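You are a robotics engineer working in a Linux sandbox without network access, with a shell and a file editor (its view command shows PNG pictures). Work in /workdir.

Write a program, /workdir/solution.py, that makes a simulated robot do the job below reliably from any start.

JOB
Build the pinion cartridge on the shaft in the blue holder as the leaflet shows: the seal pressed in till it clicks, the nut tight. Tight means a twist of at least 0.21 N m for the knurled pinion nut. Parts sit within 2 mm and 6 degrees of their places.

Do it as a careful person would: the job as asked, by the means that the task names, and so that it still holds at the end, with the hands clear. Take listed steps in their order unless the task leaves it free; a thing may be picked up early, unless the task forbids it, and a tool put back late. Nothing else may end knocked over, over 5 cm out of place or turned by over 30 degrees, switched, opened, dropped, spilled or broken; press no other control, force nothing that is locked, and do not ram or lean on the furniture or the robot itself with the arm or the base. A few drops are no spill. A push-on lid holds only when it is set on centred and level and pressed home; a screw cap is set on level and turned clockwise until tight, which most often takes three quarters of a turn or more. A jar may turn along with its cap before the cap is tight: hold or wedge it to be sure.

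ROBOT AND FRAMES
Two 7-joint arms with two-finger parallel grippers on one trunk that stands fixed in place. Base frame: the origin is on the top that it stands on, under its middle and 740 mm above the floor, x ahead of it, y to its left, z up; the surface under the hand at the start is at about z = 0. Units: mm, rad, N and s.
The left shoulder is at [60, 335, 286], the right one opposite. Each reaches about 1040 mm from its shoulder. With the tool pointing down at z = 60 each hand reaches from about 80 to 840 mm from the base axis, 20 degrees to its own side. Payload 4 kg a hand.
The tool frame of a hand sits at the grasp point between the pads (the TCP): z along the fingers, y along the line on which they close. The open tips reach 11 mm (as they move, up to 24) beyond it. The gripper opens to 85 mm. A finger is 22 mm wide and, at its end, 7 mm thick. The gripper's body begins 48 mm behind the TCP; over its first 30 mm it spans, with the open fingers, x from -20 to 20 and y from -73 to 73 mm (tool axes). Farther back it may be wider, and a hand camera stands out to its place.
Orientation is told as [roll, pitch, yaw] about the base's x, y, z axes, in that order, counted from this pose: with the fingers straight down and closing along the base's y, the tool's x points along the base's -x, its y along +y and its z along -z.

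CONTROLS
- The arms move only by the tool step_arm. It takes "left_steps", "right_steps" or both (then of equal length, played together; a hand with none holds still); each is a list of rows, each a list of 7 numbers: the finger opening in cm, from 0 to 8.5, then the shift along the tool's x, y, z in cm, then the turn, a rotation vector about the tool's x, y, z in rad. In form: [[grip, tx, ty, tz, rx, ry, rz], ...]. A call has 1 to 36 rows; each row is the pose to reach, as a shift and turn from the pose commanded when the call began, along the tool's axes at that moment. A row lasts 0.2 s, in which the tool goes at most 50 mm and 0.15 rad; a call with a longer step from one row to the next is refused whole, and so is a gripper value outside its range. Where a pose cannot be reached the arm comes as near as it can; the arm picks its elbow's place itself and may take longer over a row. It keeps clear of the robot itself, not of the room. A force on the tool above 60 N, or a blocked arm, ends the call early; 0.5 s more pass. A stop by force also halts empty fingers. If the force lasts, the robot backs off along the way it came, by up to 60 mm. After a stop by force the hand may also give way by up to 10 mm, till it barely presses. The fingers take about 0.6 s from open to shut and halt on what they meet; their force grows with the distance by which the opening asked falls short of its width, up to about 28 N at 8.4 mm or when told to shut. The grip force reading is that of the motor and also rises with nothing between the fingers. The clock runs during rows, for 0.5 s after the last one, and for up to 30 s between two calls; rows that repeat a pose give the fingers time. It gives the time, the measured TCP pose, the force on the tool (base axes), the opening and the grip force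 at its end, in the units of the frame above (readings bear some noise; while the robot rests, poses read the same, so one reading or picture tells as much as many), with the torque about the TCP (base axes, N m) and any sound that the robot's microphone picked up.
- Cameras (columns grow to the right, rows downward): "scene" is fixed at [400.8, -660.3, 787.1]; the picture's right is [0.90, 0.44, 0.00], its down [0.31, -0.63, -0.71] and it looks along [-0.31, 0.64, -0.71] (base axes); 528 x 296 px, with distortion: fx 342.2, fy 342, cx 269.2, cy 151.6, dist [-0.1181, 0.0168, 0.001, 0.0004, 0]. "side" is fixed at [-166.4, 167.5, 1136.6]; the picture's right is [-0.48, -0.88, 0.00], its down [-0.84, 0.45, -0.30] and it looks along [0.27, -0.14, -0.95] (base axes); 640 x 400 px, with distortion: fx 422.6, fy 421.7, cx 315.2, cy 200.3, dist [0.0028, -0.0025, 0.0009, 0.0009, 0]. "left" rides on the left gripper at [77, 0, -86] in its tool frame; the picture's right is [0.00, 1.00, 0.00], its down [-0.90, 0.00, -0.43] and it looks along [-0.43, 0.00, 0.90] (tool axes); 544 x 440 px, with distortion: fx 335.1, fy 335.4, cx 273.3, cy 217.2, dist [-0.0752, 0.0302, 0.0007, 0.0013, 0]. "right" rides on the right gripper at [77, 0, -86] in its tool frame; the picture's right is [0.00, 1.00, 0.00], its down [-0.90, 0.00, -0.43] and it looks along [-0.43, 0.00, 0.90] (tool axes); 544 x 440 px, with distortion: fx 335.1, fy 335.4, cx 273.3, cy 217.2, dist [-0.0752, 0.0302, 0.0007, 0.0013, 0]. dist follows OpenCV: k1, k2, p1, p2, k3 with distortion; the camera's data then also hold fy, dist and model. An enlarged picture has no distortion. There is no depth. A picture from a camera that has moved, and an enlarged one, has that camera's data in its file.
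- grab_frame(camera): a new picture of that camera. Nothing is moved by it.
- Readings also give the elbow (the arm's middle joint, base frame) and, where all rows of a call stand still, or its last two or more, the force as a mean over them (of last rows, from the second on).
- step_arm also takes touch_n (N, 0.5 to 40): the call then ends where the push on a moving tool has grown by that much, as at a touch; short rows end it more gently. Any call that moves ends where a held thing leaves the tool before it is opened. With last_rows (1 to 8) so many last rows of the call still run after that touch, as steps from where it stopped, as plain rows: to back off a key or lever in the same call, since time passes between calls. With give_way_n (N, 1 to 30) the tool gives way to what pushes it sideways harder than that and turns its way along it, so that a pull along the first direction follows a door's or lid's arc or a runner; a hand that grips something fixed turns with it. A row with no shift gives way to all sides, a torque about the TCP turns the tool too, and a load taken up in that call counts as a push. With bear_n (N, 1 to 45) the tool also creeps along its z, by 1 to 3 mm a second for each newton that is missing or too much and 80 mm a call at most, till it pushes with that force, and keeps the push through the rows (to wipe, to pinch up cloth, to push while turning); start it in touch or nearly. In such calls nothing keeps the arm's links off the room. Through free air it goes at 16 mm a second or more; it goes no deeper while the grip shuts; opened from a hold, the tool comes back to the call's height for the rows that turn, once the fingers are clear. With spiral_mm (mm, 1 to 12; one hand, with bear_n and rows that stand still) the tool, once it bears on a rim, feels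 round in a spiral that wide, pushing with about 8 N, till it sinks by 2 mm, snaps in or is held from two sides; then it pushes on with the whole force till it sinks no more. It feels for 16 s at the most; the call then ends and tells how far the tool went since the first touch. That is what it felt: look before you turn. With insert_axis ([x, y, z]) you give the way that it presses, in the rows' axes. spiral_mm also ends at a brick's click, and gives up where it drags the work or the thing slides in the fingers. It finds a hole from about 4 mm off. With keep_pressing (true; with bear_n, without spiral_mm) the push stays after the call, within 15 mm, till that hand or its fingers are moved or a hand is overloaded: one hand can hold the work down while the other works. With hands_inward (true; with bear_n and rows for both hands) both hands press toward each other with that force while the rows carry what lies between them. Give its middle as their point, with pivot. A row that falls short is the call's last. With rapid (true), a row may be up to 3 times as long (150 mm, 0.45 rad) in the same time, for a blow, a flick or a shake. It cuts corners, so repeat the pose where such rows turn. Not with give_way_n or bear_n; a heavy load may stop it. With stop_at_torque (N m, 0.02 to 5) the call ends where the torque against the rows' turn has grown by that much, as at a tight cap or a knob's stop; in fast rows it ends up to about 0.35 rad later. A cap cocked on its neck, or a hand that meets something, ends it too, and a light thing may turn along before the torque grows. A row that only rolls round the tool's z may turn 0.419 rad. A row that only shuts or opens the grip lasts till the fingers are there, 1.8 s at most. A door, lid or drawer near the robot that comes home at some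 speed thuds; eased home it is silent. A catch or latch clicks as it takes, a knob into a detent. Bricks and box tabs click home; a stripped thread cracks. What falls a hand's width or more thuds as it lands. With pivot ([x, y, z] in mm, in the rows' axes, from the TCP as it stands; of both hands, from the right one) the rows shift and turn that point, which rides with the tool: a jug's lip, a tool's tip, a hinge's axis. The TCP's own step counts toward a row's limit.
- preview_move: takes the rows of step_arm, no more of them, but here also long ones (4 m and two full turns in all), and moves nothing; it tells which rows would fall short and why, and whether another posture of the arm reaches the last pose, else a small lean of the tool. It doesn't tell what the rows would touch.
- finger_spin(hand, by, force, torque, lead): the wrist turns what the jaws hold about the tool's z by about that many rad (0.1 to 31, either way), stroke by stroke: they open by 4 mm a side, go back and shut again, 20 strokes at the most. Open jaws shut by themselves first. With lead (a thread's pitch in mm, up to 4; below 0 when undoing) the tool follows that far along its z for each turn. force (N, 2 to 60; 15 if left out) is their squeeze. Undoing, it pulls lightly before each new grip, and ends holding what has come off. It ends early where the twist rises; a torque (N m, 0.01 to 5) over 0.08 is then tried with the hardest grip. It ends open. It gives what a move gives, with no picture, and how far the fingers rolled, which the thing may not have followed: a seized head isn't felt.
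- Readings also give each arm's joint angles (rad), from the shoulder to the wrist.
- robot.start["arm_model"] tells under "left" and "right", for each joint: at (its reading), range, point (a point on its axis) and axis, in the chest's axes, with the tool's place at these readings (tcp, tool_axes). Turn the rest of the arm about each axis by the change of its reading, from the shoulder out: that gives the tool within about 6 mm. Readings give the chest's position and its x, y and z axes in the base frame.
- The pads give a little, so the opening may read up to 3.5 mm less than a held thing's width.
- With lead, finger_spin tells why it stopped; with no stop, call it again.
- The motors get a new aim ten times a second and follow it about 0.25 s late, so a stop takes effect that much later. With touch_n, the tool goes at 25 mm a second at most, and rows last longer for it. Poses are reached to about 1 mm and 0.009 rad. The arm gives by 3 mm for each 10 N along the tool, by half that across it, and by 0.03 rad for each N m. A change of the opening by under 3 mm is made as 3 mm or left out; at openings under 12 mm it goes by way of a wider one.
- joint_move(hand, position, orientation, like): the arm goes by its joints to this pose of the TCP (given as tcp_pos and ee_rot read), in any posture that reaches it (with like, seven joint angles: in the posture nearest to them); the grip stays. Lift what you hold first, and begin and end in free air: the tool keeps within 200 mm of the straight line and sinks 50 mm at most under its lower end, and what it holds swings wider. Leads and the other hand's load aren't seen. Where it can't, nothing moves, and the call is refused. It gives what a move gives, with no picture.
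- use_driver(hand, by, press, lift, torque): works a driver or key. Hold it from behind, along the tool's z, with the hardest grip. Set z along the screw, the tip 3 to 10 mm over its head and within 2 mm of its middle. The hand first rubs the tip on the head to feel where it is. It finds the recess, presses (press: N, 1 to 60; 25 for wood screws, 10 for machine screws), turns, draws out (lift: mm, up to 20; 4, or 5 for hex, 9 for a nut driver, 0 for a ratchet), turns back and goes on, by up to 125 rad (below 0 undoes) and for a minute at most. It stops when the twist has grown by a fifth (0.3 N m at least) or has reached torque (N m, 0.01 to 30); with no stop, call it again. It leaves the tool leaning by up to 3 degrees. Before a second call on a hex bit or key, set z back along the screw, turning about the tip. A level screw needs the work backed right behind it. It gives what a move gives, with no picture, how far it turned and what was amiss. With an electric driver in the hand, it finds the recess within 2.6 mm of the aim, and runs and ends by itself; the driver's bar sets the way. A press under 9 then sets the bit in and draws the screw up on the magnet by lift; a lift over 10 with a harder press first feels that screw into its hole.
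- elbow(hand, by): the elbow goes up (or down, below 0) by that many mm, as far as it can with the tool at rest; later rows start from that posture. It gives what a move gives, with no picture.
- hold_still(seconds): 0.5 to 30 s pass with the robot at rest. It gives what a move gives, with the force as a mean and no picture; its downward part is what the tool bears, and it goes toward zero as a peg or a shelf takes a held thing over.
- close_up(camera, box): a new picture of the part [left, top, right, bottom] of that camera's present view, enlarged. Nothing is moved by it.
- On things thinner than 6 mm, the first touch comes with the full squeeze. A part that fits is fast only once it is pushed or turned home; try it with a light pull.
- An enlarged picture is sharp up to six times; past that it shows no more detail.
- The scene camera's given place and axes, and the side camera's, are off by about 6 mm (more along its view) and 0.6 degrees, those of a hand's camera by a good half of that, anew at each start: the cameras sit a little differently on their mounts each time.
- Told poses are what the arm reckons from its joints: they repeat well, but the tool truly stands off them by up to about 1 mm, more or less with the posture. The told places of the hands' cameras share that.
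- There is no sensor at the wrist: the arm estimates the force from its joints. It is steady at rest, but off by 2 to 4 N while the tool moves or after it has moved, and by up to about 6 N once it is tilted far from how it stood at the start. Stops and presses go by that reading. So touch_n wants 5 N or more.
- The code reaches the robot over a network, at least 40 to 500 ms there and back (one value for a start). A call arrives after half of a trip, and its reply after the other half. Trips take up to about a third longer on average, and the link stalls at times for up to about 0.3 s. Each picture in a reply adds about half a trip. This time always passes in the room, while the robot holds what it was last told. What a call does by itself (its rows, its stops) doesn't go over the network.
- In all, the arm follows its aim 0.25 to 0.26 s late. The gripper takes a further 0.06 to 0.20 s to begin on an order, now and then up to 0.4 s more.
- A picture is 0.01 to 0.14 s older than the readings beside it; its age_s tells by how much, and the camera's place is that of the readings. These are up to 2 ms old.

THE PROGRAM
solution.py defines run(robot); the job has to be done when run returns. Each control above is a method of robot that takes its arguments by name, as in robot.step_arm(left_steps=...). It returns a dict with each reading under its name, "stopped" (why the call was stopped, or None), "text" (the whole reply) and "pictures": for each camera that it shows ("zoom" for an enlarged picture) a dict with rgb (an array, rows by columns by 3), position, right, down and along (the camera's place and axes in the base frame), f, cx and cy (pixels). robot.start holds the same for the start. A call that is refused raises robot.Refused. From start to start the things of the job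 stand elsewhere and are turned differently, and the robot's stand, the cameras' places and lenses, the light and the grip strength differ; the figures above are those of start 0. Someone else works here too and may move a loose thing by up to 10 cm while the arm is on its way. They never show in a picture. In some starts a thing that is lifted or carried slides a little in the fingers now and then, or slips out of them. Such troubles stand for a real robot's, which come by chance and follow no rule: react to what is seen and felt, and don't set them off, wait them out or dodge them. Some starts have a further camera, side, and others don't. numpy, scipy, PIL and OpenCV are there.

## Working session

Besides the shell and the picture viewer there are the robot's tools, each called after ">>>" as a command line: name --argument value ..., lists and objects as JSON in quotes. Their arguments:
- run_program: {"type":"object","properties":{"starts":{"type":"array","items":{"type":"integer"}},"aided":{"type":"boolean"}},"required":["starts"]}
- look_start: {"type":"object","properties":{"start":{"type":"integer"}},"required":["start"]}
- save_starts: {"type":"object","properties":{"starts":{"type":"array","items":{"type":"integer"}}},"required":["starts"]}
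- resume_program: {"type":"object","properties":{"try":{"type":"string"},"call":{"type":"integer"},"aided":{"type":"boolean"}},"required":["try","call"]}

Start 0 reads:
time_s: 0.0
left_tcp_pos: [394.7, 487.4, 374.7]
left_ee_rot: [0.0, 0.0, 0.0]
left_ft_force: [0.0, 0.0, 0.0]
left_moment: [0.0, 0.0, 0.0]
left_gripper_width: 85.1
left_grip_force: 0.1
left_joint angles: [-0.005, 0.134, 0.518, 1.511, -0.066, 1.515, -2.618]
left_elbow: [119.2, 336.0, 701.8]
right_tcp_pos: [376.9, 5.2, 326.8]
right_ee_rot: [-0.003, -0.002, -0.002]
right_ft_force: [0.0, 0.0, 0.0]
right_moment: [0.0, 0.0, 0.0]
right_gripper_width: 85.1
right_grip_force: 0.0
right_joint angles: [0.808, 0.367, -0.007, 1.34, 0.007, 1.436, 2.325]
right_elbow: [168.0, -225.1, 679.1]
chest position: [0.0, -0.2, 285.7]
chest axes: [[1.0, -0.0004, 0.0], [0.0004, 1.0, 0.0], [0.0, 0.0, 1.0]]
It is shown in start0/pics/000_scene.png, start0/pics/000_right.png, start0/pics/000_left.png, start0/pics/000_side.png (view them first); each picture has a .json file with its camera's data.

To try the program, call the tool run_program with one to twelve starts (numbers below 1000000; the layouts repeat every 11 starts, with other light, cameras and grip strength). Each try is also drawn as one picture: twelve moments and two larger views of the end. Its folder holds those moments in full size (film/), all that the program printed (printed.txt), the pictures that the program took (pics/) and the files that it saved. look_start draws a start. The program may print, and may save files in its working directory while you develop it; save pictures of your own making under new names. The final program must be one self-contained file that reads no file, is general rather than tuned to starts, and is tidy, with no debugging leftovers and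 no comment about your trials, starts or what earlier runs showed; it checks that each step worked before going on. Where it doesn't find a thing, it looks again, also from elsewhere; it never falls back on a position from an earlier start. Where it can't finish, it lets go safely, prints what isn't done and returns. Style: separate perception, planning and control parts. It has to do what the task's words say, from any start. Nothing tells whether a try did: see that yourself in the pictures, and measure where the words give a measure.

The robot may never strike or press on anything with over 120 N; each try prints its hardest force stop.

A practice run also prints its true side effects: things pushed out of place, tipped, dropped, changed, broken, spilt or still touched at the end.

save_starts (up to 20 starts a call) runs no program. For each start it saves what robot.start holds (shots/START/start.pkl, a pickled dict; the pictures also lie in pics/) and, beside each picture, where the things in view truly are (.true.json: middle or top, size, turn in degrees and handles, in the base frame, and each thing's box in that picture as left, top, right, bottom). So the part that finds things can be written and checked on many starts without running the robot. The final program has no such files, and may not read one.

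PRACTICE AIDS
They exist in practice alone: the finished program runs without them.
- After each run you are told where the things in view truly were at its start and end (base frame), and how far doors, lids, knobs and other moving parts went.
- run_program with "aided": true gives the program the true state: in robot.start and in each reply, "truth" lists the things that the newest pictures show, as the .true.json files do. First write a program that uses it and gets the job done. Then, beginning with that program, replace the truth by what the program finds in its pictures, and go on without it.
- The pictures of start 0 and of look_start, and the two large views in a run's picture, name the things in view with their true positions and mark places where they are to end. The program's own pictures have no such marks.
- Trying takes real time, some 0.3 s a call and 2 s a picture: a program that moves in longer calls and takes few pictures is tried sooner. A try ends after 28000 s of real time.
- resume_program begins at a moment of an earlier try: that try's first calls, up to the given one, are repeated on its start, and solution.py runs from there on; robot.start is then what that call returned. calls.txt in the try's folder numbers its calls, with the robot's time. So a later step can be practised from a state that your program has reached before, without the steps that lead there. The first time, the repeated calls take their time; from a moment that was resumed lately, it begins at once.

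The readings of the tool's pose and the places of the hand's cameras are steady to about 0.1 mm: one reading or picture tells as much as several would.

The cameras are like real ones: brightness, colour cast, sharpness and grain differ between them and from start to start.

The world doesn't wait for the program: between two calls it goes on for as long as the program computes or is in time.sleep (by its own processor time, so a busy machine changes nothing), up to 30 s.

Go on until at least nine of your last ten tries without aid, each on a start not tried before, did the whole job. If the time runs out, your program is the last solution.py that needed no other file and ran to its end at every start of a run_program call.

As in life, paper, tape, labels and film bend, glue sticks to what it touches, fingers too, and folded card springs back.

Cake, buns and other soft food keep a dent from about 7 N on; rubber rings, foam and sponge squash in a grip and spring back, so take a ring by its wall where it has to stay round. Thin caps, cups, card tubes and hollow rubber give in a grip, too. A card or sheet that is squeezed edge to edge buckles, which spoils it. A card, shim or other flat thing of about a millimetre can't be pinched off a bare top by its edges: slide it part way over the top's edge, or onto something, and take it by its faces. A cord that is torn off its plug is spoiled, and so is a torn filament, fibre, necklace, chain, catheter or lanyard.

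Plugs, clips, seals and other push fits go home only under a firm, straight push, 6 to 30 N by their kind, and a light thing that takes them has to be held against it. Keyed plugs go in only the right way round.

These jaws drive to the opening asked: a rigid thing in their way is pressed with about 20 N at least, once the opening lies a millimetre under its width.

```bash
cd /workdir; ls -laR . | head -60; cat start0/pics/*.json
```

```text
.:
total 16
drwxr-xr-x  4 agent agent 4096 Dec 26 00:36 .
drwxr-xr-x 22 root  root  4096 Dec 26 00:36 ..
drwxr-xr-x  2 agent agent 4096 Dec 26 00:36 pics
drwxr-xr-x  3 agent agent 4096 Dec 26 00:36 start0

./pics:
total 8
drwxr-xr-x 2 agent agent 4096 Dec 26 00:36 .
drwxr-xr-x 4 agent agent 4096 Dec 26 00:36 ..

./start0:
total 12
drwxr-xr-x 3 agent agent 4096 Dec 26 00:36 .
drwxr-xr-x 4 agent agent 4096 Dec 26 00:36 ..
drwxr-xr-x 2 agent agent 4096 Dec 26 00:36 pics

./start0/pics:
total 1224
drwxr-xr-x 2 agent agent   4096 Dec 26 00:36 .
drwxr-xr-x 3 agent agent   4096 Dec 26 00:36 ..
-rw-r--r-- 1 agent agent    267 Jan  1  1970 000_left.json
-rw-r--r-- 1 agent agent 276236 Jan  1  1970 000_left.png
-rw-r--r-- 1 agent agent    269 Jan  1  1970 000_right.json
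-rw-r--r-- 1 agent agent 330179 Jan  1  1970 000_right.png
-rw-r--r-- 1 agent agent    272 Jan  1  1970 000_scene.json
-rw-r--r-- 1 agent agent 248598 Jan  1  1970 000_scene.png
-rw-r--r-- 1 agent agent    276 Jan  1  1970 000_side.json
-rw-r--r-- 1 agent agent 365435 Jan  1  1970 000_side.png
{"position": [319.2, 486.5, 461.1], "right": [-0.0, 1.0, -0.0019], "down": [0.903, 0.0008, 0.4296], "along": [0.4296, -0.0017, -0.903], "f": 335.1, "cx": 273.3, "cy": 217.2, "fy": 335.4, "dist": [-0.0752, 0.0302, 0.0007, 0.0013, 0], "model": "radial", "age_s": 0.039}{"position": [299.4, 5.9, 412.8], "right": [0.0008, 1.0, -0.0055], "down": [0.9022, 0.0017, 0.4312], "along": [0.4312, -0.0053, -0.9022], "f": 335.1, "cx": 273.3, "cy": 217.2, "fy": 335.4, "dist": [-0.0752, 0.0302, 0.0007, 0.0013, 0], "model": "radial", "age_s": 0.037}{"position": [400.8, -660.3, 787.1], "right": [0.8984, 0.4393, 0.0], "down": [0.3104, -0.6348, -0.7076], "along": [-0.3108, 0.6357, -0.7066], "f": 342.2, "cx": 269.2, "cy": 151.6, "fy": 342.0, "dist": [-0.1181, 0.0168, 0.001, 0.0004, 0], "model": "radial", "age_s": 0.113}{"position": [-166.4, 167.5, 1136.6], "right": [-0.4756, -0.8796, 0.0], "down": [-0.8386, 0.4535, -0.3018], "along": [0.2654, -0.1435, -0.9534], "f": 422.6, "cx": 315.2, "cy": 200.3, "fy": 421.7, "dist": [0.0028, -0.0025, 0.0009, 0.0009, 0], "model": "radial", "age_s": 0.064}
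```

View /workdir/start0/pics/000_scene.png

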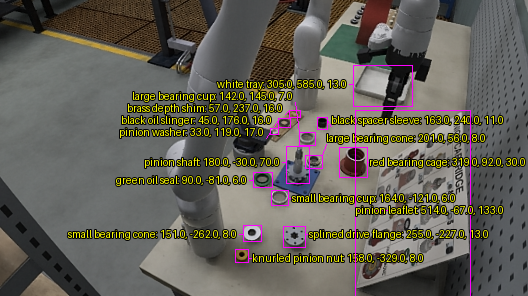

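View /workdir/start0/pics/000_right.png

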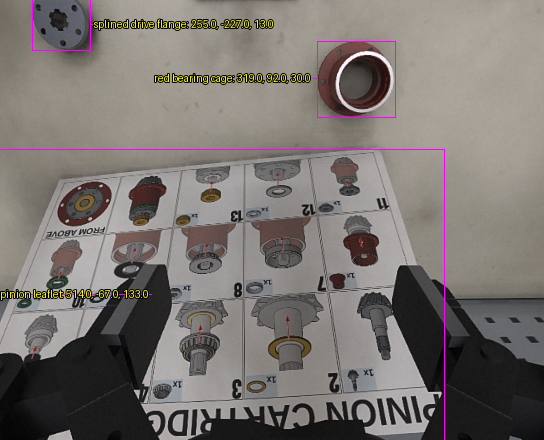

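View /workdir/start0/pics/000_left.png

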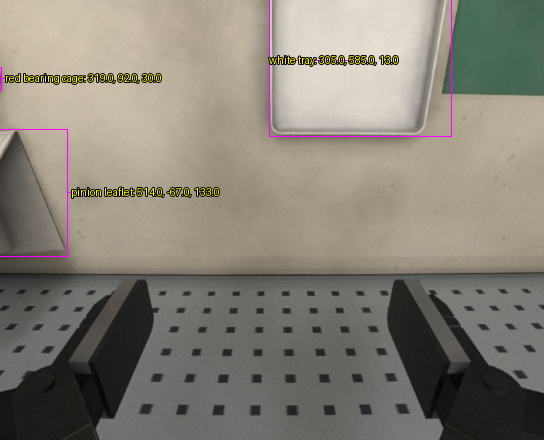

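View /workdir/start0/pics/000_side.png

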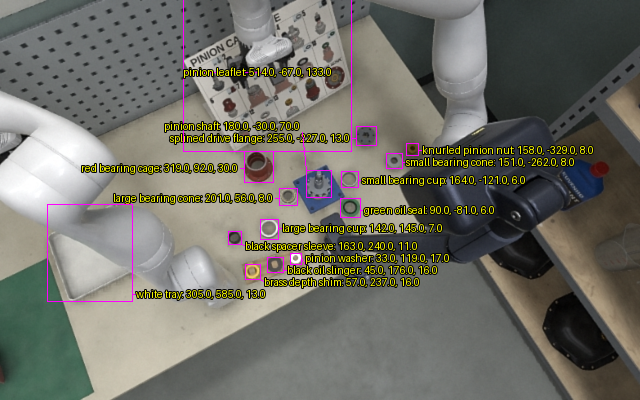

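>>> save_starts --starts '[0,1,2,3,4,5,6,7,8,9,10]'

```text
shots/0: start.pkl, pics/000_scene.true.json, pics/000_right.true.json, pics/000_left.true.json, pics/000_side.true.json
shots/1: start.pkl, pics/000_scene.true.json, pics/000_right.true.json, pics/000_left.true.json, pics/000_side.true.json
shots/2: start.pkl, pics/000_scene.true.json, pics/000_right.true.json, pics/000_left.true.json, pics/000_side.true.json
shots/3: start.pkl, pics/000_scene.true.json, pics/000_right.true.json, pics/000_left.true.json, pics/000_side.true.json
shots/4: start.pkl, pics/000_scene.true.json, pics/000_right.true.json, pics/000_left.true.json, pics/000_side.true.json
shots/5: start.pkl, pics/000_scene.true.json, pics/000_right.true.json, pics/000_left.true.json, pics/000_side.true.json
shots/6: start.pkl, pics/000_scene.true.json, pics/000_right.true.json, pics/000_left.true.json, pics/000_side.true.json
shots/7: start.pkl, pics/000_scene.true.json, pics/000_right.true.json, pics/000_left.true.json, pics/000_side.true.json
shots/8: start.pkl, pics/000_scene.true.json, pics/000_right.true.json, pics/000_left.true.json, pics/000_side.true.json
shots/9: start.pkl, pics/000_scene.true.json, pics/000_right.true.json, pics/000_left.true.json, pics/000_side.true.json
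shots/10: start.pkl, pics/000_scene.true.json, pics/000_right.true.json, pics/000_left.true.json, pics/000_side.true.json
```

```bash
cd /workdir; nproc; free -g; python3 -c "import cv2, numpy, scipy, PIL; print(cv2.__version__, numpy.__version__, scipy.__version__, PIL.__version__)"; python3 --version; pip list 2>/dev/null | head -50
```

```text
2
               total        used        free      shared  buff/cache   available
Mem:               3           0           3           0           0           3
Swap:              0           0           0
4.12.0 2.3.5 1.16.1 12.3.0
Python 3.13.15
```

```bash
cd /workdir; ls -R shots/0; cat shots/0/pics/000_scene.true.json; echo; python3 -c "
import pickle
d=pickle.load(open('shots/0/start.pkl','rb'))
for k,v in d.items():
    if k=='pictures':
        for c,p in v.items(): print(c,{kk:(vv.shape if hasattr(vv,'shape') else vv) for kk,vv in p.items()})
    else: print(k,':',v)
"
```

```text
shots/0:
pics
start.pkl

shots/0/pics:
000_left.json
000_left.png
000_left.true.json
000_right.json
000_right.png
000_right.true.json
000_scene.json
000_scene.png
000_scene.true.json
000_side.json
000_side.png
000_side.true.json
{"time_s": 0.0, "things": [{"name": "brass depth shim", "centre": [57.0, 237.0, 16.0], "size": [38.0, 38.0, 1.0], "yaw": -101.0, "tilt": 0, "foot_top_z": [15.0, 16.0], "box": [289, 110, 300, 117]}, {"name": "large bearing cone", "centre": [201.0, 56.0, 8.0], "size": [50.0, 50.0, 16.0], "yaw": -56.0, "tilt": 0, "foot_top_z": [0.0, 16.0], "box": [305, 155, 322, 168]}, {"name": "large bearing cup", "centre": [142.0, 145.0, 7.0], "size": [52.0, 52.0, 13.0], "yaw": -68.0, "tilt": 0, "foot_top_z": [0.0, 13.0], "box": [299, 132, 315, 145]}, {"name": "black spacer sleeve", "centre": [163.0, 240.0, 11.0], "size": [33.0,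 33.0, 22.0], "yaw": -126.0, "tilt": 0, "foot_top_z": [0.0, 22.0], "box": [317, 117, 327, 129]}, {"name": "red bearing cage", "centre": [319.0, 92.0, 30.0], "size": [82.0, 82.0, 59.0], "yaw": -87.0, "tilt": 0, "foot_top_z": [0.0, 59.0], "box": [339, 147, 367, 177]}, {"name": "small bearing cup", "centre": [164.0, -121.0, 6.0], "size": [47.0, 47.0, 12.0], "yaw": -93.0, "tilt": 0, "foot_top_z": [0.0, 12.0], "box": [271, 190, 288, 205]}, {"name": "small bearing cone", "centre": [151.0, -262.0, 8.0], "size": [45.0, 45.0, 15.0], "yaw": -102.0, "tilt": 0, "foot_top_z": [0.0, 15.0], "box": [243, 225, 261, 241]}, {"name": "black oil slinger", "centre": [45.0, 176.0, 16.0], "size": [42.0, 42.0, 2.0], "yaw": -101.0, "tilt": 0, "foot_top_z": [15.0, 17.0], "box": [278, 118, 290, 127]}, {"name": "splined drive flange", "centre": [255.0, -227.0, 13.0], "size": [56.0, 56.0, 25.0], "yaw": -62.0, "tilt": 0, "foot_top_z": [0.0, 25.0], "box": [283, 226, 305, 247]}, {"name": "pinion washer", "centre": [33.0, 119.0, 17.0], "size": [30.0, 30.0, 3.0], "yaw": -101.0, "tilt": 0, "foot_top_z": [15.0, 18.0], "box": [270, 128, 278, 134]}, {"name": "green oil seal", "centre": [90.0, -81.0, 6.0], "size": [56.0, 56.0, 12.0], "yaw": -75.0, "tilt": 0, "foot_top_z": [0.0, 13.0], "box": [253, 172, 272, 187]}, {"name": "knurled pinion nut", "centre": [158.0, -329.0, 8.0], "size": [32.0, 32.0, 16.0], "yaw": -62.0, "tilt": 0, "foot_top_z": [0.0, 16.0], "box": [235, 249, 248, 262]}, {"name": "pinion leaflet", "centre": [514.0, -67.0, 133.0], "size": [420.0, 193.0, 265.0], "yaw": -84.0, "tilt": 0, "foot_top_z": [0.0, 265.0], "box": [355, 110, 470, 316]}, {"name": "pinion shaft", "centre": [180.0, -30.0, 70.0], "size": [68.0, 66.0, 124.0], "yaw": -90.0, "tilt": 0, "foot_top_z": [8.0, 132.0], "box": [286, 146, 309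, 183]}, {"name": "white tray", "centre": [305.0, 585.0, 13.0], "size": [200.0, 200.0, 25.0], "yaw": -90.0, "tilt": 0, "foot_top_z": [0.0, 25.0], "box": [353, 65, 412, 106]}]}
stopped : None
text : time_s: 0.0
left_tcp_pos: [394.7, 487.4, 374.7]
left_ee_rot: [0.0, 0.0, 0.0]
left_ft_force: [0.0, 0.0, 0.0]
left_moment: [0.0, 0.0, 0.0]
left_gripper_width: 85.1
left_grip_force: 0.1
left_joint angles: [-0.005, 0.134, 0.518, 1.511, -0.066, 1.515, -2.618]
left_elbow: [119.2, 336.0, 701.8]
right_tcp_pos: [376.9, 5.2, 326.8]
right_ee_rot: [-0.003, -0.002, -0.002]
right_ft_force: [0.0, 0.0, 0.0]
right_moment: [0.0, 0.0, 0.0]
right_gripper_width: 85.1
right_grip_force: 0.0
right_joint angles: [0.808, 0.367, -0.007, 1.34, 0.007, 1.436, 2.325]
right_elbow: [168.0, -225.1, 679.1]
chest position: [0.0, -0.2, 285.7]
chest axes: [[1.0, -0.0004, 0.0], [0.0004, 1.0, 0.0], [0.0, 0.0, 1.0]]
time_s : 0.0
left_tcp_pos : [394.7, 487.4, 374.7]
left_ee_rot : [0.0, 0.0, 0.0]
left_ft_force : [0.0, 0.0, 0.0]
left_moment : [0.0, 0.0, 0.0]
left_gripper_width : 85.1
left_grip_force : 0.1
left_joint angles : [-0.005, 0.134, 0.518, 1.511, -0.066, 1.515, -2.618]
left_elbow : [119.2, 336.0, 701.8]
right_tcp_pos : [376.9, 5.2, 326.8]
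right_ee_rot : [-0.003, -0.002, -0.002]
right_ft_force : [0.0, 0.0, 0.0]
right_moment : [0.0, 0.0, 0.0]
right_gripper_width : 85.1
right_grip_force : 0.0
right_joint angles : [0.808, 0.367, -0.007, 1.34, 0.007, 1.436, 2.325]
right_elbow : [168.0, -225.1, 679.1]
chest position : [0.0, -0.2, 285.7]
chest axes : [[1.0, -0.0004, 0.0], [0.0004, 1.0, 0.0], [0.0, 0.0, 1.0]]
scene {'position': (3,), 'right': (3,), 'down': (3,), 'along': (3,), 'f': 342.2, 'cx': 269.2, 'cy': 151.6, 'fy': 342.0, 'dist': (5,), 'model': 'radial', 'age_s': 0.113, 'rgb': (296, 528, 3)}
right {'position': (3,), 'right': (3,), 'down': (3,), 'along': (3,), 'f': 335.1, 'cx': 273.3, 'cy': 217.2, 'fy': 335.4, 'dist': (5,), 'model': 'radial', 'age_s': 0.037, 'rgb': (440, 544, 3)}
left {'position': (3,), 'right': (3,), 'down': (3,), 'along': (3,), 'f': 335.1, 'cx': 273.3, 'cy': 217.2, 'fy': 335.4, 'dist': (5,), 'model': 'radial', 'age_s': 0.039, 'rgb': (440, 544, 3)}
side {'position': (3,), 'right': (3,), 'down': (3,), 'along': (3,), 'f': 422.6, 'cx': 315.2, 'cy': 200.3, 'fy': 421.7, 'dist': (5,), 'model': 'radial', 'age_s': 0.064, 'rgb': (400, 640, 3)}
arm_model : {'left': {'at': [-0.00489, 0.13404, 0.51854, 1.51093, -0.06685, 1.51425, -2.61799], 'range': [[-3.05433, 3.05433], [-2.19911, 2.19911], [-3.05433, 3.05433], [0.03491, 2.53073], [-3.05433, 3.05433], [-2.04204, 2.04204], [-3.05433, 3.05433]], 'point': [[60.0, 330.0, -128.3], [60.0, 335.4, 0.0], [88.0, 341.9, 208.5], [119.3, 336.5, 416.6], [302.7, 435.0, 404.4], [394.4, 487.7, 398.4], [394.5, 487.5, 231.0]], 'axis': [[0.0, 0.0, -1.0], [-0.0048, 1.0, 0.0], [0.1336, 0.0006, 0.991], [-0.4954, 0.8661, 0.0662], [0.8648, 0.499, -0.0565], [-0.4998, 0.8662, -0.0004], [0.0002, -0.0004, -1.0]], 'slides': [False, False, False, False, False, False, False], 'tcp':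 [394.6, 487.4, 88.9], 'tool_axes': [[-1.0, 0.0003, -0.0002], [0.0003, 1.0, -0.0004], [0.0002, -0.0004, -1.0]]}, 'right': {'at': [0.80826, 0.36565, -0.00716, 1.34059, 0.00663, 1.43641, 2.32425], 'range': [[-3.05433, 3.05433], [-2.19911, 2.19911], [-3.05433, 3.05433], [0.03491, 2.53073], [-3.05433, 3.05433], [-2.04204, 2.04204], [-3.05433, 3.05433]], 'point': [[60.0, -330.0, -128.3], [63.9, -333.7, 0.0], [120.5, -283.7, 196.5], [167.8, -224.9, 393.0], [304.7, -70.2, 364.9], [376.6, 6.3, 350.6], [376.8, 5.8, 183.1]], 'axis': [[0.0, 0.0, 1.0], [-0.7231, 0.6907, 0.0], [-0.247, -0.2586, -0.9339], [-0.7278, 0.6858, 0.0026], [-0.6793, -0.7213, 0.135], [-0.7284, 0.6852, -0.0041], [-0.0022, 0.0036, 1.0]], 'slides': [False, False, False, False, False, False, False], 'tcp': [377.1, 5.3, 41.1], 'tool_axes': [[-1.0, 0.0013, -0.0022], [0.0013, 1.0, -0.0036], [0.0022, -0.0036, -1.0]]}}
```

```bash
cd /workdir; cat > ld.py <<'E'
import pickle, json, glob, numpy as np, cv2
def load(s):
    d=pickle.load(open(f'shots/{s}/start.pkl','rb'))
    T={}
    for f in glob.glob(f'shots/{s}/pics/*.true.json'):
        for t in json.load(open(f))['things']: T[t['name']]=t
    return d,T
E
python3 -c "
from ld import *
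ims=[]
for s in range(11):
    d,T=load(s)
    print('START',s,list(d['pictures']),d['left_tcp_pos'],d['right_tcp_pos'],d['chest position'],d['chest axes'], d['arm_model']['left']['point'][1])
    for n,t in T.items(): print('   ',n,t['centre'],t['size'],t['yaw'],t['tilt'],t['foot_top_z'])
    ims.append(d['pictures']['scene']['rgb'])
ims.append(ims[0]*0)
cv2.imwrite('m.png',np.vstack([np.hstack(ims[i*3:i*3+3]) for i in range(4)])[:,:,::-1])
"
```

```text
START 0 ['scene', 'right', 'left', 'side'] [394.7, 487.4, 374.7] [376.9, 5.2, 326.8] [0.0, -0.2, 285.7] [[1.0, -0.0004, 0.0], [0.0004, 1.0, 0.0], [0.0, 0.0, 1.0]] [60.0, 335.4, 0.0]
    brass depth shim [57.0, 237.0, 16.0] [38.0, 38.0, 1.0] -101.0 0 [15.0, 16.0]
    large bearing cone [201.0, 56.0, 8.0] [50.0, 50.0, 16.0] -56.0 0 [0.0, 16.0]
    large bearing cup [142.0, 145.0, 7.0] [52.0, 52.0, 13.0] -68.0 0 [0.0, 13.0]
    black spacer sleeve [163.0, 240.0, 11.0] [33.0, 33.0, 22.0] -126.0 0 [0.0, 22.0]
    red bearing cage [319.0, 92.0, 30.0] [82.0, 82.0, 59.0] -87.0 0 [0.0, 59.0]
    small bearing cup [164.0, -121.0, 6.0] [47.0, 47.0, 12.0] -93.0 0 [0.0, 12.0]
    small bearing cone [151.0, -262.0, 8.0] [45.0, 45.0, 15.0] -102.0 0 [0.0, 15.0]
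    black oil slinger [45.0, 176.0, 16.0] [42.0, 42.0, 2.0] -101.0 0 [15.0, 17.0]
    splined drive flange [255.0, -227.0, 13.0] [56.0, 56.0, 25.0] -62.0 0 [0.0, 25.0]
    pinion washer [33.0, 119.0, 17.0] [30.0, 30.0, 3.0] -101.0 0 [15.0, 18.0]
    green oil seal [90.0, -81.0, 6.0] [56.0, 56.0, 12.0] -75.0 0 [0.0, 13.0]
    knurled pinion nut [158.0, -329.0, 8.0] [32.0, 32.0, 16.0] -62.0 0 [0.0, 16.0]
    pinion leaflet [514.0, -67.0, 133.0] [420.0, 193.0, 265.0] -84.0 0 [0.0, 265.0]
    pinion shaft [180.0, -30.0, 70.0] [68.0, 66.0, 124.0] -90.0 0 [8.0, 132.0]
    white tray [305.0, 585.0, 13.0] [200.0, 200.0, 25.0] -90.0 0 [0.0, 25.0]
START 1 ['scene', 'right', 'left', 'side'] [457.7, -44.2, 369.0] [445.6, -463.6, 284.2] [0.0, -0.1, 285.9] [[1.0, -0.0004, 0.0], [0.0004, 1.0, 0.0], [0.0, 0.0, 1.0]] [63.9, 333.7, 0.0]
    large bearing cone [146.0, -348.0, 8.0] [50.0, 50.0, 16.0] -88.0 0 [0.0, 16.0]
    large bearing cup [232.0, -185.0, 7.0] [52.0, 52.0, 13.0] -84.0 0 [0.0, 13.0]
    black spacer sleeve [232.0, -91.0, 11.0] [33.0, 33.0, 22.0] -122.0 0 [0.0, 22.0]
    red bearing cage [251.0, -283.0, 30.0] [82.0, 82.0, 59.0] -67.0 0 [0.0, 59.0]
    small bearing cup [211.0, -522.0, 6.0] [47.0, 47.0, 12.0] -83.0 0 [0.0, 12.0]
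    small bearing cone [124.0, -670.0, 8.0] [45.0, 45.0, 15.0] -90.0 0 [0.0, 15.0]
    black oil slinger [49.0, -170.0, 16.0] [42.0, 42.0, 2.0] -75.0 0 [15.0, 17.0]
    splined drive flange [265.0, -608.0, 13.0] [56.0, 56.0, 25.0] -117.0 0 [0.0, 25.0]
    green oil seal [57.0, -519.0, 6.0] [56.0, 56.0, 12.0] -118.0 0 [0.0, 13.0]
    knurled pinion nut [4.0, -652.0, 8.0] [32.0, 32.0, 16.0] -91.0 0 [0.0, 16.0]
    pinion leaflet [506.0, -463.0, 133.0] [420.0, 193.0, 265.0] -83.0 0 [0.0, 265.0]
    pinion shaft [180.0, -430.0, 70.0] [68.0, 66.0, 124.0] -90.0 0 [8.0, 132.0]
START 2 ['scene', 'right', 'left', 'side'] [369.2, -70.8, 356.7] [492.1, -520.2, 279.7] [-0.1, -0.3, 285.8] [[1.0, 0.0, 0.0], [0.0, 1.0, 0.0], [0.0, 0.0, 1.0]] [63.5, 334.1, 0.0]
    brass depth shim [223.0, -292.0, 16.0] [38.0, 38.0, 1.0] 81.0 0 [15.0, 16.0]
    large bearing cone [250.0, -22.0, 8.0] [50.0, 50.0, 16.0] 69.0 0 [0.0, 16.0]
    large bearing cup [138.0, -144.0, 7.0] [52.0, 52.0, 13.0] 74.0 0 [0.0, 13.0]
    black spacer sleeve [52.0, -219.0, 11.0] [33.0, 33.0, 22.0] 116.0 0 [0.0, 22.0]
    red bearing cage [-5.0, -131.0, 30.0] [82.0, 82.0, 59.0] 99.0 0 [0.0, 59.0]
    small bearing cup [113.0, 74.0, 6.0] [47.0, 47.0, 12.0] 93.0 0 [0.0, 12.0]
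    small bearing cone [163.0, 234.0, 8.0] [45.0, 45.0, 15.0] 112.0 0 [0.0, 15.0]
    black oil slinger [233.0, -230.0, 16.0] [42.0, 42.0, 2.0] 81.0 0 [15.0, 17.0]
    splined drive flange [-16.0, 129.0, 13.0] [56.0, 56.0, 25.0] 100.0 0 [0.0, 25.0]
    pinion washer [241.0, -173.0, 17.0] [30.0, 30.0, 3.0] 81.0 0 [15.0, 18.0]
    green oil seal [222.0, 143.0, 6.0] [56.0, 56.0, 12.0] 98.0 0 [0.0, 13.0]
    knurled pinion nut [315.0, 121.0, 8.0] [32.0, 32.0, 16.0] 66.0 0 [0.0, 16.0]
    pinion shaft [120.0, -20.0, 70.0] [68.0, 66.0, 124.0] 90.0 0 [8.0, 132.0]
    shim board [233.0, -230.0, 8.0] [172.0, 56.0, 15.0] 81.0 0 [0.0, 15.0]
START 3 ['scene', 'right', 'left', 'side'] [537.2, 81.3, 297.1] [394.3, -372.9, 318.8] [0.1, 0.1, 285.8] [[1.0, 0.0, 0.0], [0.0, 1.0, 0.0], [0.0, 0.0, 1.0]] [61.3, 335.2, 0.0]
    brass depth shim [315.0, -193.0, 16.0] [38.0, 38.0, 1.0] 83.0 0 [15.0, 16.0]
    large bearing cone [323.0, 5.0, 8.0] [50.0, 50.0, 16.0] 78.0 0 [0.0, 16.0]
    large bearing cup [90.0, -76.0, 7.0] [52.0, 52.0, 13.0] 118.0 0 [0.0, 13.0]
    black spacer sleeve [147.0, -293.0, 11.0] [33.0, 33.0, 22.0] 117.0 0 [0.0, 22.0]
    red bearing cage [101.0, -188.0, 30.0] [82.0, 82.0, 59.0] 96.0 0 [0.0, 59.0]
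    small bearing cup [202.0, 110.0, 6.0] [47.0, 47.0, 12.0] 106.0 0 [0.0, 12.0]
    small bearing cone [124.0, 195.0, 8.0] [45.0, 45.0, 15.0] 96.0 0 [0.0, 15.0]
    black oil slinger [323.0, -131.0, 16.0] [42.0, 42.0, 2.0] 83.0 0 [15.0, 17.0]
    splined drive flange [9.0, 193.0, 13.0] [56.0, 56.0, 25.0] 113.0 0 [0.0, 25.0]
    pinion washer [330.0, -74.0, 17.0] [30.0, 30.0, 3.0] 83.0 0 [15.0, 18.0]
    green oil seal [285.0, 208.0, 6.0] [56.0, 56.0, 12.0] 95.0 0 [0.0, 13.0]
    knurled pinion nut [283.0, 274.0, 8.0] [32.0, 32.0, 16.0] 104.0 0 [0.0, 16.0]
    shim board [323.0, -131.0, 8.0] [172.0, 56.0, 15.0] 83.0 0 [0.0, 15.0]
START 4 ['scene', 'right', 'left', 'side'] [450.6, -88.8, 326.4] [352.4, -518.6, 348.5] [0.1, 0.0, 285.7] [[1.0, 0.0, 0.0], [0.0, 1.0, 0.0], [0.0, 0.0, 1.0]] [64.0, 333.6, 0.0]
    brass depth shim [57.0, -105.0, 16.0] [38.0, 38.0, 1.0] -88.0 0 [15.0, 16.0]
    large bearing cone [140.0, -233.0, 8.0] [50.0, 50.0, 16.0] -102.0 0 [0.0, 16.0]
    large bearing cup [246.0, -100.0, 7.0] [52.0, 52.0, 13.0] -108.0 0 [0.0, 13.0]
    black spacer sleeve [271.0, 12.0, 11.0] [33.0, 33.0, 22.0] -52.0 0 [0.0, 22.0]
    red bearing cage [242.0, -213.0, 30.0] [82.0, 82.0, 59.0] -89.0 0 [0.0, 59.0]
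    small bearing cup [246.0, -426.0, 6.0] [47.0, 47.0, 12.0] -59.0 0 [0.0, 12.0]
    small bearing cone [140.0, -547.0, 8.0] [45.0, 45.0, 15.0] -82.0 0 [0.0, 15.0]
    black oil slinger [59.0, -167.0, 16.0] [42.0, 42.0, 2.0] -88.0 0 [15.0, 17.0]
    splined drive flange [228.0, -523.0, 13.0] [56.0, 56.0, 25.0] -82.0 0 [0.0, 25.0]
    pinion washer [61.0, -225.0, 17.0] [30.0, 30.0, 3.0] -88.0 0 [15.0, 18.0]
    green oil seal [62.0, -436.0, 6.0] [56.0, 56.0, 12.0] -59.0 0 [0.0, 13.0]
    knurled pinion nut [11.0, -598.0, 8.0] [32.0, 32.0, 16.0] -126.0 0 [0.0, 16.0]
    pinion leaflet [458.0, -408.0, 133.0] [420.0, 193.0, 265.0] -77.0 0 [0.0, 265.0]
    pinion shaft [180.0, -330.0, 70.0] [68.0, 66.0, 124.0] -90.0 0 [8.0, 132.0]
START 5 ['scene', 'right', 'left', 'side'] [364.5, 94.6, 353.1] [453.0, -300.1, 344.6] [-0.0, -0.1, 285.8] [[1.0, 0.0, 0.0], [0.0, 1.0, 0.0], [0.0, 0.0, 1.0]] [62.2, 334.9, 0.0]
    brass depth shim [246.0, -166.0, 16.0] [38.0, 38.0, 1.0] 101.0 0 [15.0, 16.0]
    large bearing cone [261.0, 38.0, 8.0] [50.0, 50.0, 16.0] 51.0 0 [0.0, 16.0]
    large bearing cup [21.0, -220.0, 7.0] [52.0, 52.0, 13.0] 99.0 0 [0.0, 13.0]
    black spacer sleeve [185.0, -234.0, 11.0] [33.0, 33.0, 22.0] 84.0 0 [0.0, 22.0]
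    red bearing cage [-6.0, -107.0, 30.0] [82.0, 82.0, 59.0] 86.0 0 [0.0, 59.0]
    small bearing cup [164.0, 153.0, 6.0] [47.0, 47.0, 12.0] 103.0 0 [0.0, 12.0]
    small bearing cone [170.0, 279.0, 8.0] [45.0, 45.0, 15.0] 115.0 0 [0.0, 15.0]
    black oil slinger [234.0, -106.0, 16.0] [42.0, 42.0, 2.0] 101.0 0 [15.0, 17.0]
    splined drive flange [47.0, 208.0, 13.0] [56.0, 56.0, 25.0] 121.0 0 [0.0, 25.0]
    pinion washer [224.0, -49.0, 17.0] [30.0, 30.0, 3.0] 101.0 0 [15.0, 18.0]
    green oil seal [270.0, 138.0, 6.0] [56.0, 56.0, 12.0] 110.0 0 [0.0, 13.0]
    knurled pinion nut [263.0, 318.0, 8.0] [32.0, 32.0, 16.0] 83.0 0 [0.0, 16.0]
    pinion shaft [120.0, 30.0, 70.0] [68.0, 66.0, 124.0] 90.0 0 [8.0, 132.0]
    shim board [234.0, -106.0, 8.0] [172.0, 56.0, 15.0] 101.0 0 [0.0, 15.0]
START 6 ['scene', 'right', 'left', 'side'] [459.7, 15.5, 375.8] [424.5, -453.5, 299.8] [-0.1, -0.0, 285.7] [[1.0, 0.0, 0.0], [0.0, 1.0, 0.0], [0.0, 0.0, 1.0]] [63.0, 334.5, 0.0]
    brass depth shim [274.0, -258.0, 16.0] [38.0, 38.0, 1.0] 82.0 0 [15.0, 16.0]
    large bearing cone [175.0, -83.0, 8.0] [50.0, 50.0, 16.0] 83.0 0 [0.0, 16.0]
    large bearing cup [193.0, -181.0, 7.0] [52.0, 52.0, 13.0] 99.0 0 [0.0, 13.0]
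    black spacer sleeve [12.0, -257.0, 11.0] [33.0, 33.0, 22.0] 80.0 0 [0.0, 22.0]
    red bearing cage [58.0, -151.0, 30.0] [82.0, 82.0, 59.0] 73.0 0 [0.0, 59.0]
    small bearing cup [236.0, 33.0, 6.0] [47.0, 47.0, 12.0] 104.0 0 [0.0, 12.0]
    small bearing cone [165.0, 270.0, 8.0] [45.0, 45.0, 15.0] 104.0 0 [0.0, 15.0]
    black oil slinger [283.0, -196.0, 16.0] [42.0, 42.0, 2.0] 82.0 0 [15.0, 17.0]
    splined drive flange [75.0, 185.0, 13.0] [56.0, 56.0, 25.0] 90.0 0 [0.0, 25.0]
    pinion washer [291.0, -139.0, 17.0] [30.0, 30.0, 3.0] 82.0 0 [15.0, 18.0]
    green oil seal [188.0, 194.0, 6.0] [56.0, 56.0, 12.0] 86.0 0 [0.0, 13.0]
    knurled pinion nut [152.0, 333.0, 8.0] [32.0, 32.0, 16.0] 86.0 0 [0.0, 16.0]
    shim board [283.0, -196.0, 8.0] [172.0, 56.0, 15.0] 82.0 0 [0.0, 15.0]
START 7 ['scene', 'right', 'left', 'side'] [460.2, -8.6, 364.0] [417.1, -626.1, 274.4] [0.1, -0.1, 285.8] [[1.0, 0.0, 0.0], [0.0, 1.0, 0.0], [0.0, 0.0, 1.0]] [62.8, 334.6, 0.0]
    brass depth shim [341.0, -322.0, 16.0] [38.0, 38.0, 1.0] 87.0 0 [15.0, 16.0]
    large bearing cone [269.0, -73.0, 8.0] [50.0, 50.0, 16.0] 72.0 0 [0.0, 16.0]
    large bearing cup [169.0, -187.0, 7.0] [52.0, 52.0, 13.0] 71.0 0 [0.0, 13.0]
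    black spacer sleeve [198.0, -349.0, 11.0] [33.0, 33.0, 22.0] 126.0 0 [0.0, 22.0]
    red bearing cage [56.0, -189.0, 30.0] [82.0, 82.0, 59.0] 70.0 0 [0.0, 59.0]
    small bearing cup [154.0, 67.0, 6.0] [47.0, 47.0, 12.0] 63.0 0 [0.0, 12.0]
    small bearing cone [75.0, 228.0, 8.0] [45.0, 45.0, 15.0] 95.0 0 [0.0, 15.0]
    black oil slinger [345.0, -260.0, 16.0] [42.0, 42.0, 2.0] 87.0 0 [15.0, 17.0]
    splined drive flange [40.0, 129.0, 13.0] [56.0, 56.0, 25.0] 77.0 0 [0.0, 25.0]
    pinion washer [349.0, -202.0, 17.0] [30.0, 30.0, 3.0] 87.0 0 [15.0, 18.0]
    green oil seal [273.0, 104.0, 6.0] [56.0, 56.0, 12.0] 109.0 0 [0.0, 13.0]
    knurled pinion nut [198.0, 291.0, 8.0] [32.0, 32.0, 16.0] 92.0 0 [0.0, 16.0]
    pinion shaft [170.0, -20.0, 70.0] [68.0, 66.0, 124.0] 90.0 0 [8.0, 132.0]
START 8 ['scene', 'right', 'left', 'side'] [452.6, 80.1, 367.8] [470.3, -272.6, 329.1] [-0.0, -0.1, 285.9] [[1.0, 0.0, 0.0], [0.0, 1.0, 0.0], [0.0, 0.0, 1.0]] [61.9, 335.0, 0.0]
    brass depth shim [294.0, -203.0, 16.0] [38.0, 38.0, 1.0] 86.0 0 [15.0, 16.0]
    large bearing cone [284.0, 15.0, 8.0] [50.0, 50.0, 16.0] 93.0 0 [0.0, 16.0]
    large bearing cup [185.0, -135.0, 7.0] [52.0, 52.0, 13.0] 78.0 0 [0.0, 13.0]
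    black spacer sleeve [277.0, -264.0, 11.0] [33.0, 33.0, 22.0] 100.0 0 [0.0, 22.0]
    red bearing cage [20.0, -148.0, 30.0] [82.0, 82.0, 59.0] 107.0 0 [0.0, 59.0]
    small bearing cup [113.0, 160.0, 6.0] [47.0, 47.0, 12.0] 115.0 0 [0.0, 12.0]
    small bearing cone [181.0, 285.0, 8.0] [45.0, 45.0, 15.0] 121.0 0 [0.0, 15.0]
    black oil slinger [298.0, -142.0, 16.0] [42.0, 42.0, 2.0] 86.0 0 [15.0, 17.0]
    splined drive flange [14.0, 99.0, 13.0] [56.0, 56.0, 25.0] 56.0 0 [0.0, 25.0]
    pinion washer [302.0, -84.0, 17.0] [30.0, 30.0, 3.0] 86.0 0 [15.0, 18.0]
    green oil seal [231.0, 89.0, 6.0] [56.0, 56.0, 12.0] 88.0 0 [0.0, 13.0]
    knurled pinion nut [315.0, 205.0, 8.0] [32.0, 32.0, 16.0] 98.0 0 [0.0, 16.0]
    shim board [298.0, -142.0, 8.0] [172.0, 56.0, 15.0] 86.0 0 [0.0, 15.0]
START 9 ['scene', 'right', 'left', 'side'] [456.9, -51.4, 362.5] [383.9, -495.7, 306.1] [-0.1, -0.2, 285.8] [[1.0, 0.0, 0.0], [0.0, 1.0, 0.0], [0.0, 0.0, 1.0]] [62.8, 334.6, 0.0]
    brass depth shim [266.0, -231.0, 16.0] [38.0, 38.0, 1.0] 76.0 0 [15.0, 16.0]
    large bearing cone [169.0, -152.0, 8.0] [50.0, 50.0, 16.0] 120.0 0 [0.0, 16.0]
    large bearing cup [31.0, -109.0, 7.0] [52.0, 52.0, 13.0] 89.0 0 [0.0, 13.0]
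    black spacer sleeve [170.0, -234.0, 11.0] [33.0, 33.0, 22.0] 68.0 0 [0.0, 22.0]
    red bearing cage [26.0, -227.0, 30.0] [82.0, 82.0, 59.0] 92.0 0 [0.0, 59.0]
    small bearing cup [235.0, 0.0, 6.0] [47.0, 47.0, 12.0] 102.0 0 [0.0, 12.0]
    small bearing cone [55.0, 201.0, 8.0] [45.0, 45.0, 15.0] 99.0 0 [0.0, 15.0]
    black oil slinger [281.0, -171.0, 16.0] [42.0, 42.0, 2.0] 76.0 0 [15.0, 17.0]
    splined drive flange [13.0, 117.0, 13.0] [56.0, 56.0, 25.0] 118.0 0 [0.0, 25.0]
    pinion washer [294.0, -114.0, 17.0] [30.0, 30.0, 3.0] 76.0 0 [15.0, 18.0]
    green oil seal [254.0, 167.0, 6.0] [56.0, 56.0, 12.0] 104.0 0 [0.0, 13.0]
    knurled pinion nut [175.0, 161.0, 8.0] [32.0, 32.0, 16.0] 93.0 0 [0.0, 16.0]
    shim board [281.0, -171.0, 8.0] [172.0, 56.0, 15.0] 76.0 0 [0.0, 15.0]
START 10 ['scene', 'right', 'left', 'side'] [543.1, -22.0, 296.7] [419.1, -438.5, 300.0] [-0.0, -0.1, 285.7] [[1.0, 0.0, 0.0], [0.0, 1.0, 0.0], [0.0, 0.0, 1.0]] [62.6, 334.7, 0.0]
    brass depth shim [319.0, -270.0, 16.0] [38.0, 38.0, 1.0] 73.0 0 [15.0, 16.0]
    large bearing cone [190.0, -173.0, 8.0] [50.0, 50.0, 16.0] 84.0 0 [0.0, 16.0]
    large bearing cup [225.0, -259.0, 7.0] [52.0, 52.0, 13.0] 89.0 0 [0.0, 13.0]
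    black spacer sleeve [316.0, -349.0, 11.0] [33.0, 33.0, 22.0] 84.0 0 [0.0, 22.0]
    red bearing cage [43.0, -132.0, 30.0] [82.0, 82.0, 59.0] 74.0 0 [0.0, 59.0]
    small bearing cup [171.0, 142.0, 6.0] [47.0, 47.0, 12.0] 92.0 0 [0.0, 12.0]
    small bearing cone [85.0, 226.0, 8.0] [45.0, 45.0, 15.0] 60.0 0 [0.0, 15.0]
    black oil slinger [336.0, -211.0, 16.0] [42.0, 42.0, 2.0] 73.0 0 [15.0, 17.0]
    splined drive flange [21.0, 126.0, 13.0] [56.0, 56.0, 25.0] 103.0 0 [0.0, 25.0]
    pinion washer [353.0, -155.0, 17.0] [30.0, 30.0, 3.0] 73.0 0 [15.0, 18.0]
    green oil seal [341.0, 76.0, 6.0] [56.0, 56.0, 12.0] 108.0 0 [0.0, 13.0]
    knurled pinion nut [271.0, 236.0, 8.0] [32.0, 32.0, 16.0] 65.0 0 [0.0, 16.0]
    shim board [336.0, -211.0, 8.0] [172.0, 56.0, 15.0] 73.0 0 [0.0, 15.0]
```

View /workdir/m.png

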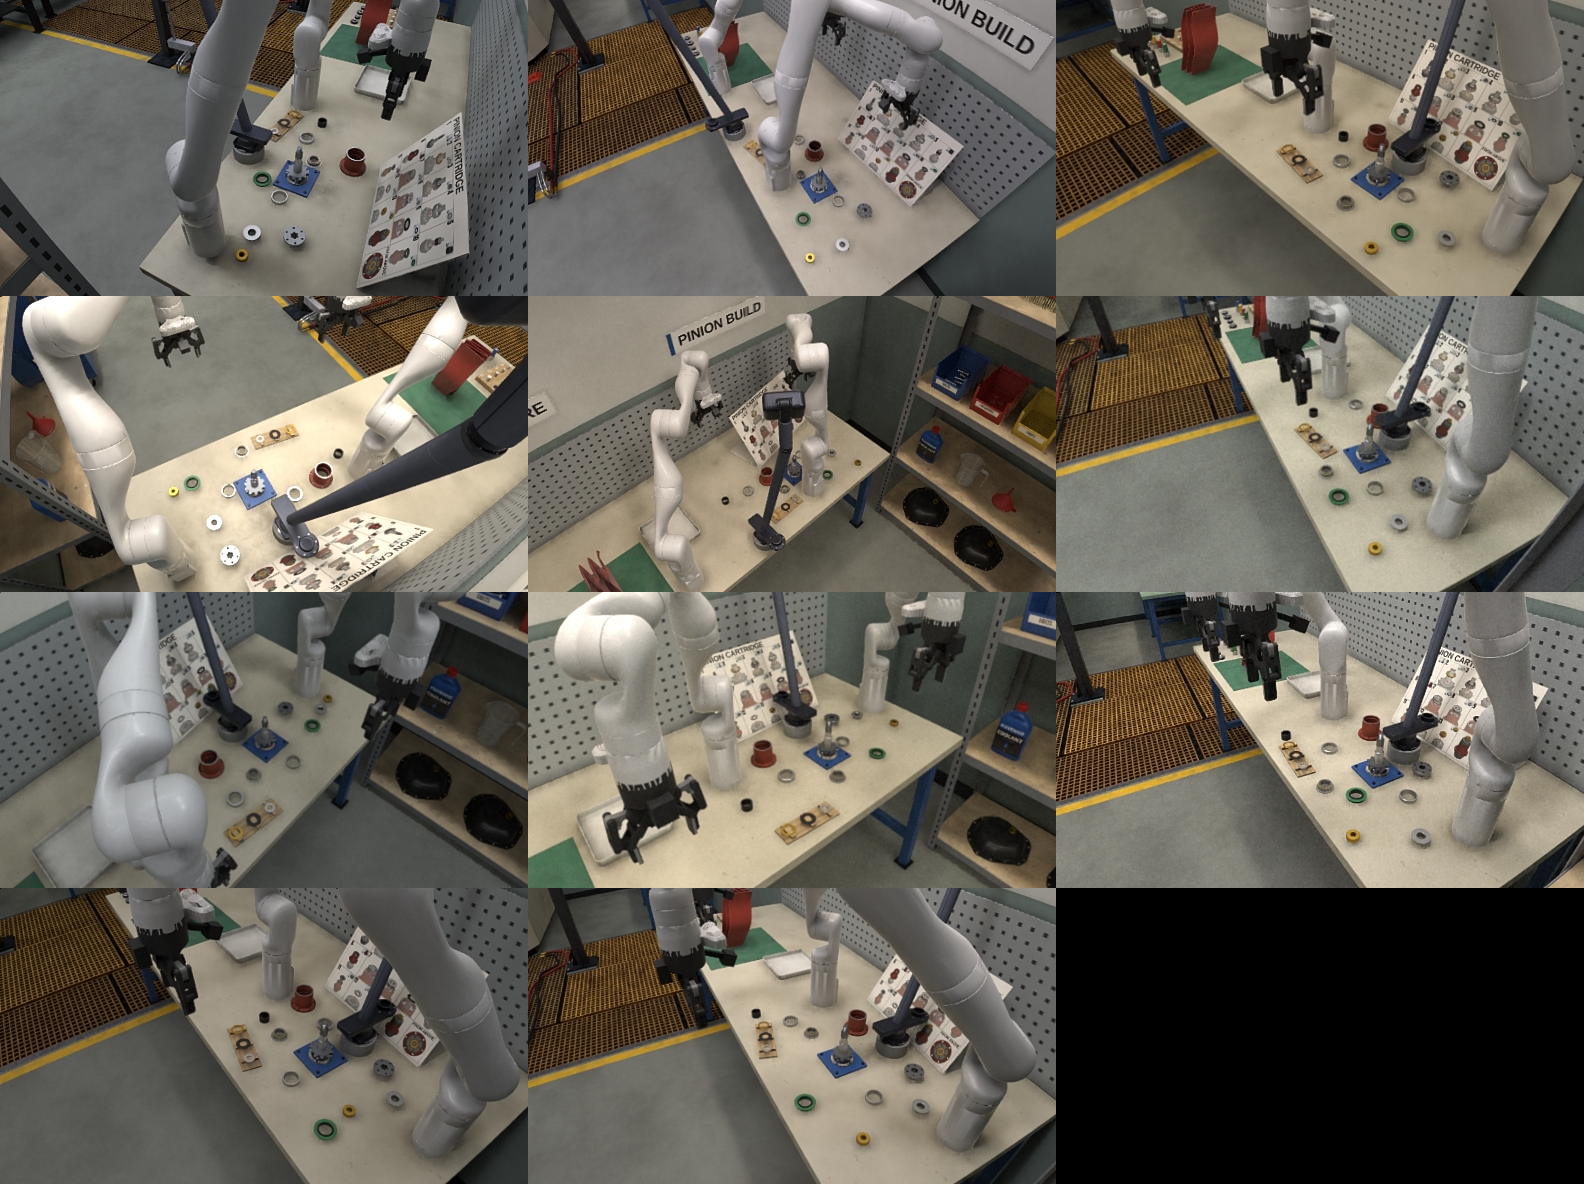

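```bash
cd /workdir; python3 -c "
from ld import *
ims=[]
for s in range(11):
    d,T=load(s)
    p=d['pictures']['side']
    print(s,p['position'],p['along'],p['f'],p['rgb'].shape, d['pictures']['scene']['position'], d['pictures']['left']['f'],d['pictures']['left']['rgb'].shape)
    ims.append(p['rgb'])
ims.append(ims[0]*0)
cv2.imwrite('m.png',np.vstack([np.hstack(ims[i*3:i*3+3]) for i in range(4)])[:,:,::-1])
"
cat > solution.py <<'E'
import numpy as np, cv2
def run(robot):
    r=robot.close_up(camera='right',box=[0,140,272,440])
    print(r['text']); print({k:v for k,v in r['pictures']['zoom'].items() if k!='rgb'}, r['pictures']['zoom']['rgb'].shape)
    r=robot.close_up(camera='right',box=[200,140,472,440])
    r=robot.close_up(camera='scene',box=[340,100,480,296])
    r=robot.step_arm(right_steps=[[8.5,0,-i,-i*0.8,0,0,0] for i in range(1,9)])
    print(r['text']); print(r.keys(), r['pictures'].keys())
    r=robot.grab_frame(camera='right')
    print(r['text']); print(r.keys(), r['pictures'].keys())
    print(dir(robot))
E
```

```text
0 [-166.4  167.5 1136.6] [ 0.2654 -0.1435 -0.9534] 422.6 (400, 640, 3) [ 400.8 -660.3  787.1] 335.1 (440, 544, 3)
1 [-894.8  948.9  500.9] [ 0.6217 -0.7555 -0.2067] 535.5 (400, 640, 3) [-167.4 -866.8  948.3] 335.1 (440, 544, 3)
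2 [ 756.8 -872.2  339.2] [-0.5281  0.8275 -0.1906] 535.5 (400, 640, 3) [750.6 409.3 726.7] 335.1 (440, 544, 3)
3 [683.4 614.7 490.4] [-0.4792 -0.7593 -0.4403] 461.8 (400, 640, 3) [-173.1  178.3  876.1] 335.1 (440, 544, 3)
4 [-101.5 -955.4 1182.8] [ 0.1758  0.476  -0.8617] 535.5 (400, 640, 3) [-639.5  401.7 1428.3] 335.1 (440, 544, 3)
5 [ 306.8 -201.2 1046.1] [-0.1536  0.154  -0.9761] 420.8 (400, 640, 3) [544.1 637.3 717.9] 335.1 (440, 544, 3)
6 [772.5 602.7 487.6] [-0.5932 -0.7058 -0.3872] 533.4 (400, 640, 3) [ 598.  -484.   900.2] 335.1 (440, 544, 3)
7 [ 1419.4 -1372.1   454.2] [-0.6825  0.7133 -0.1597] 535.5 (400, 640, 3) [ 829.7 -711.5  716.4] 335.1 (440, 544, 3)
8 [ 649.5 -688.7  419.4] [-0.4874  0.808  -0.3309] 496.9 (400, 640, 3) [630.1 633.2 621.9] 335.1 (440, 544, 3)
9 [ 488.4 -309.6 1018.5] [-0.2862  0.2503 -0.9249] 414.7 (400, 640, 3) [581.4 435.4 765.6] 335.1 (440, 544, 3)
10 [ 390.2  -83.  1052.1] [-0.1221  0.0068 -0.9925] 383.6 (400, 640, 3) [594.8 550.8 670.1] 335.1 (440, 544, 3)
```

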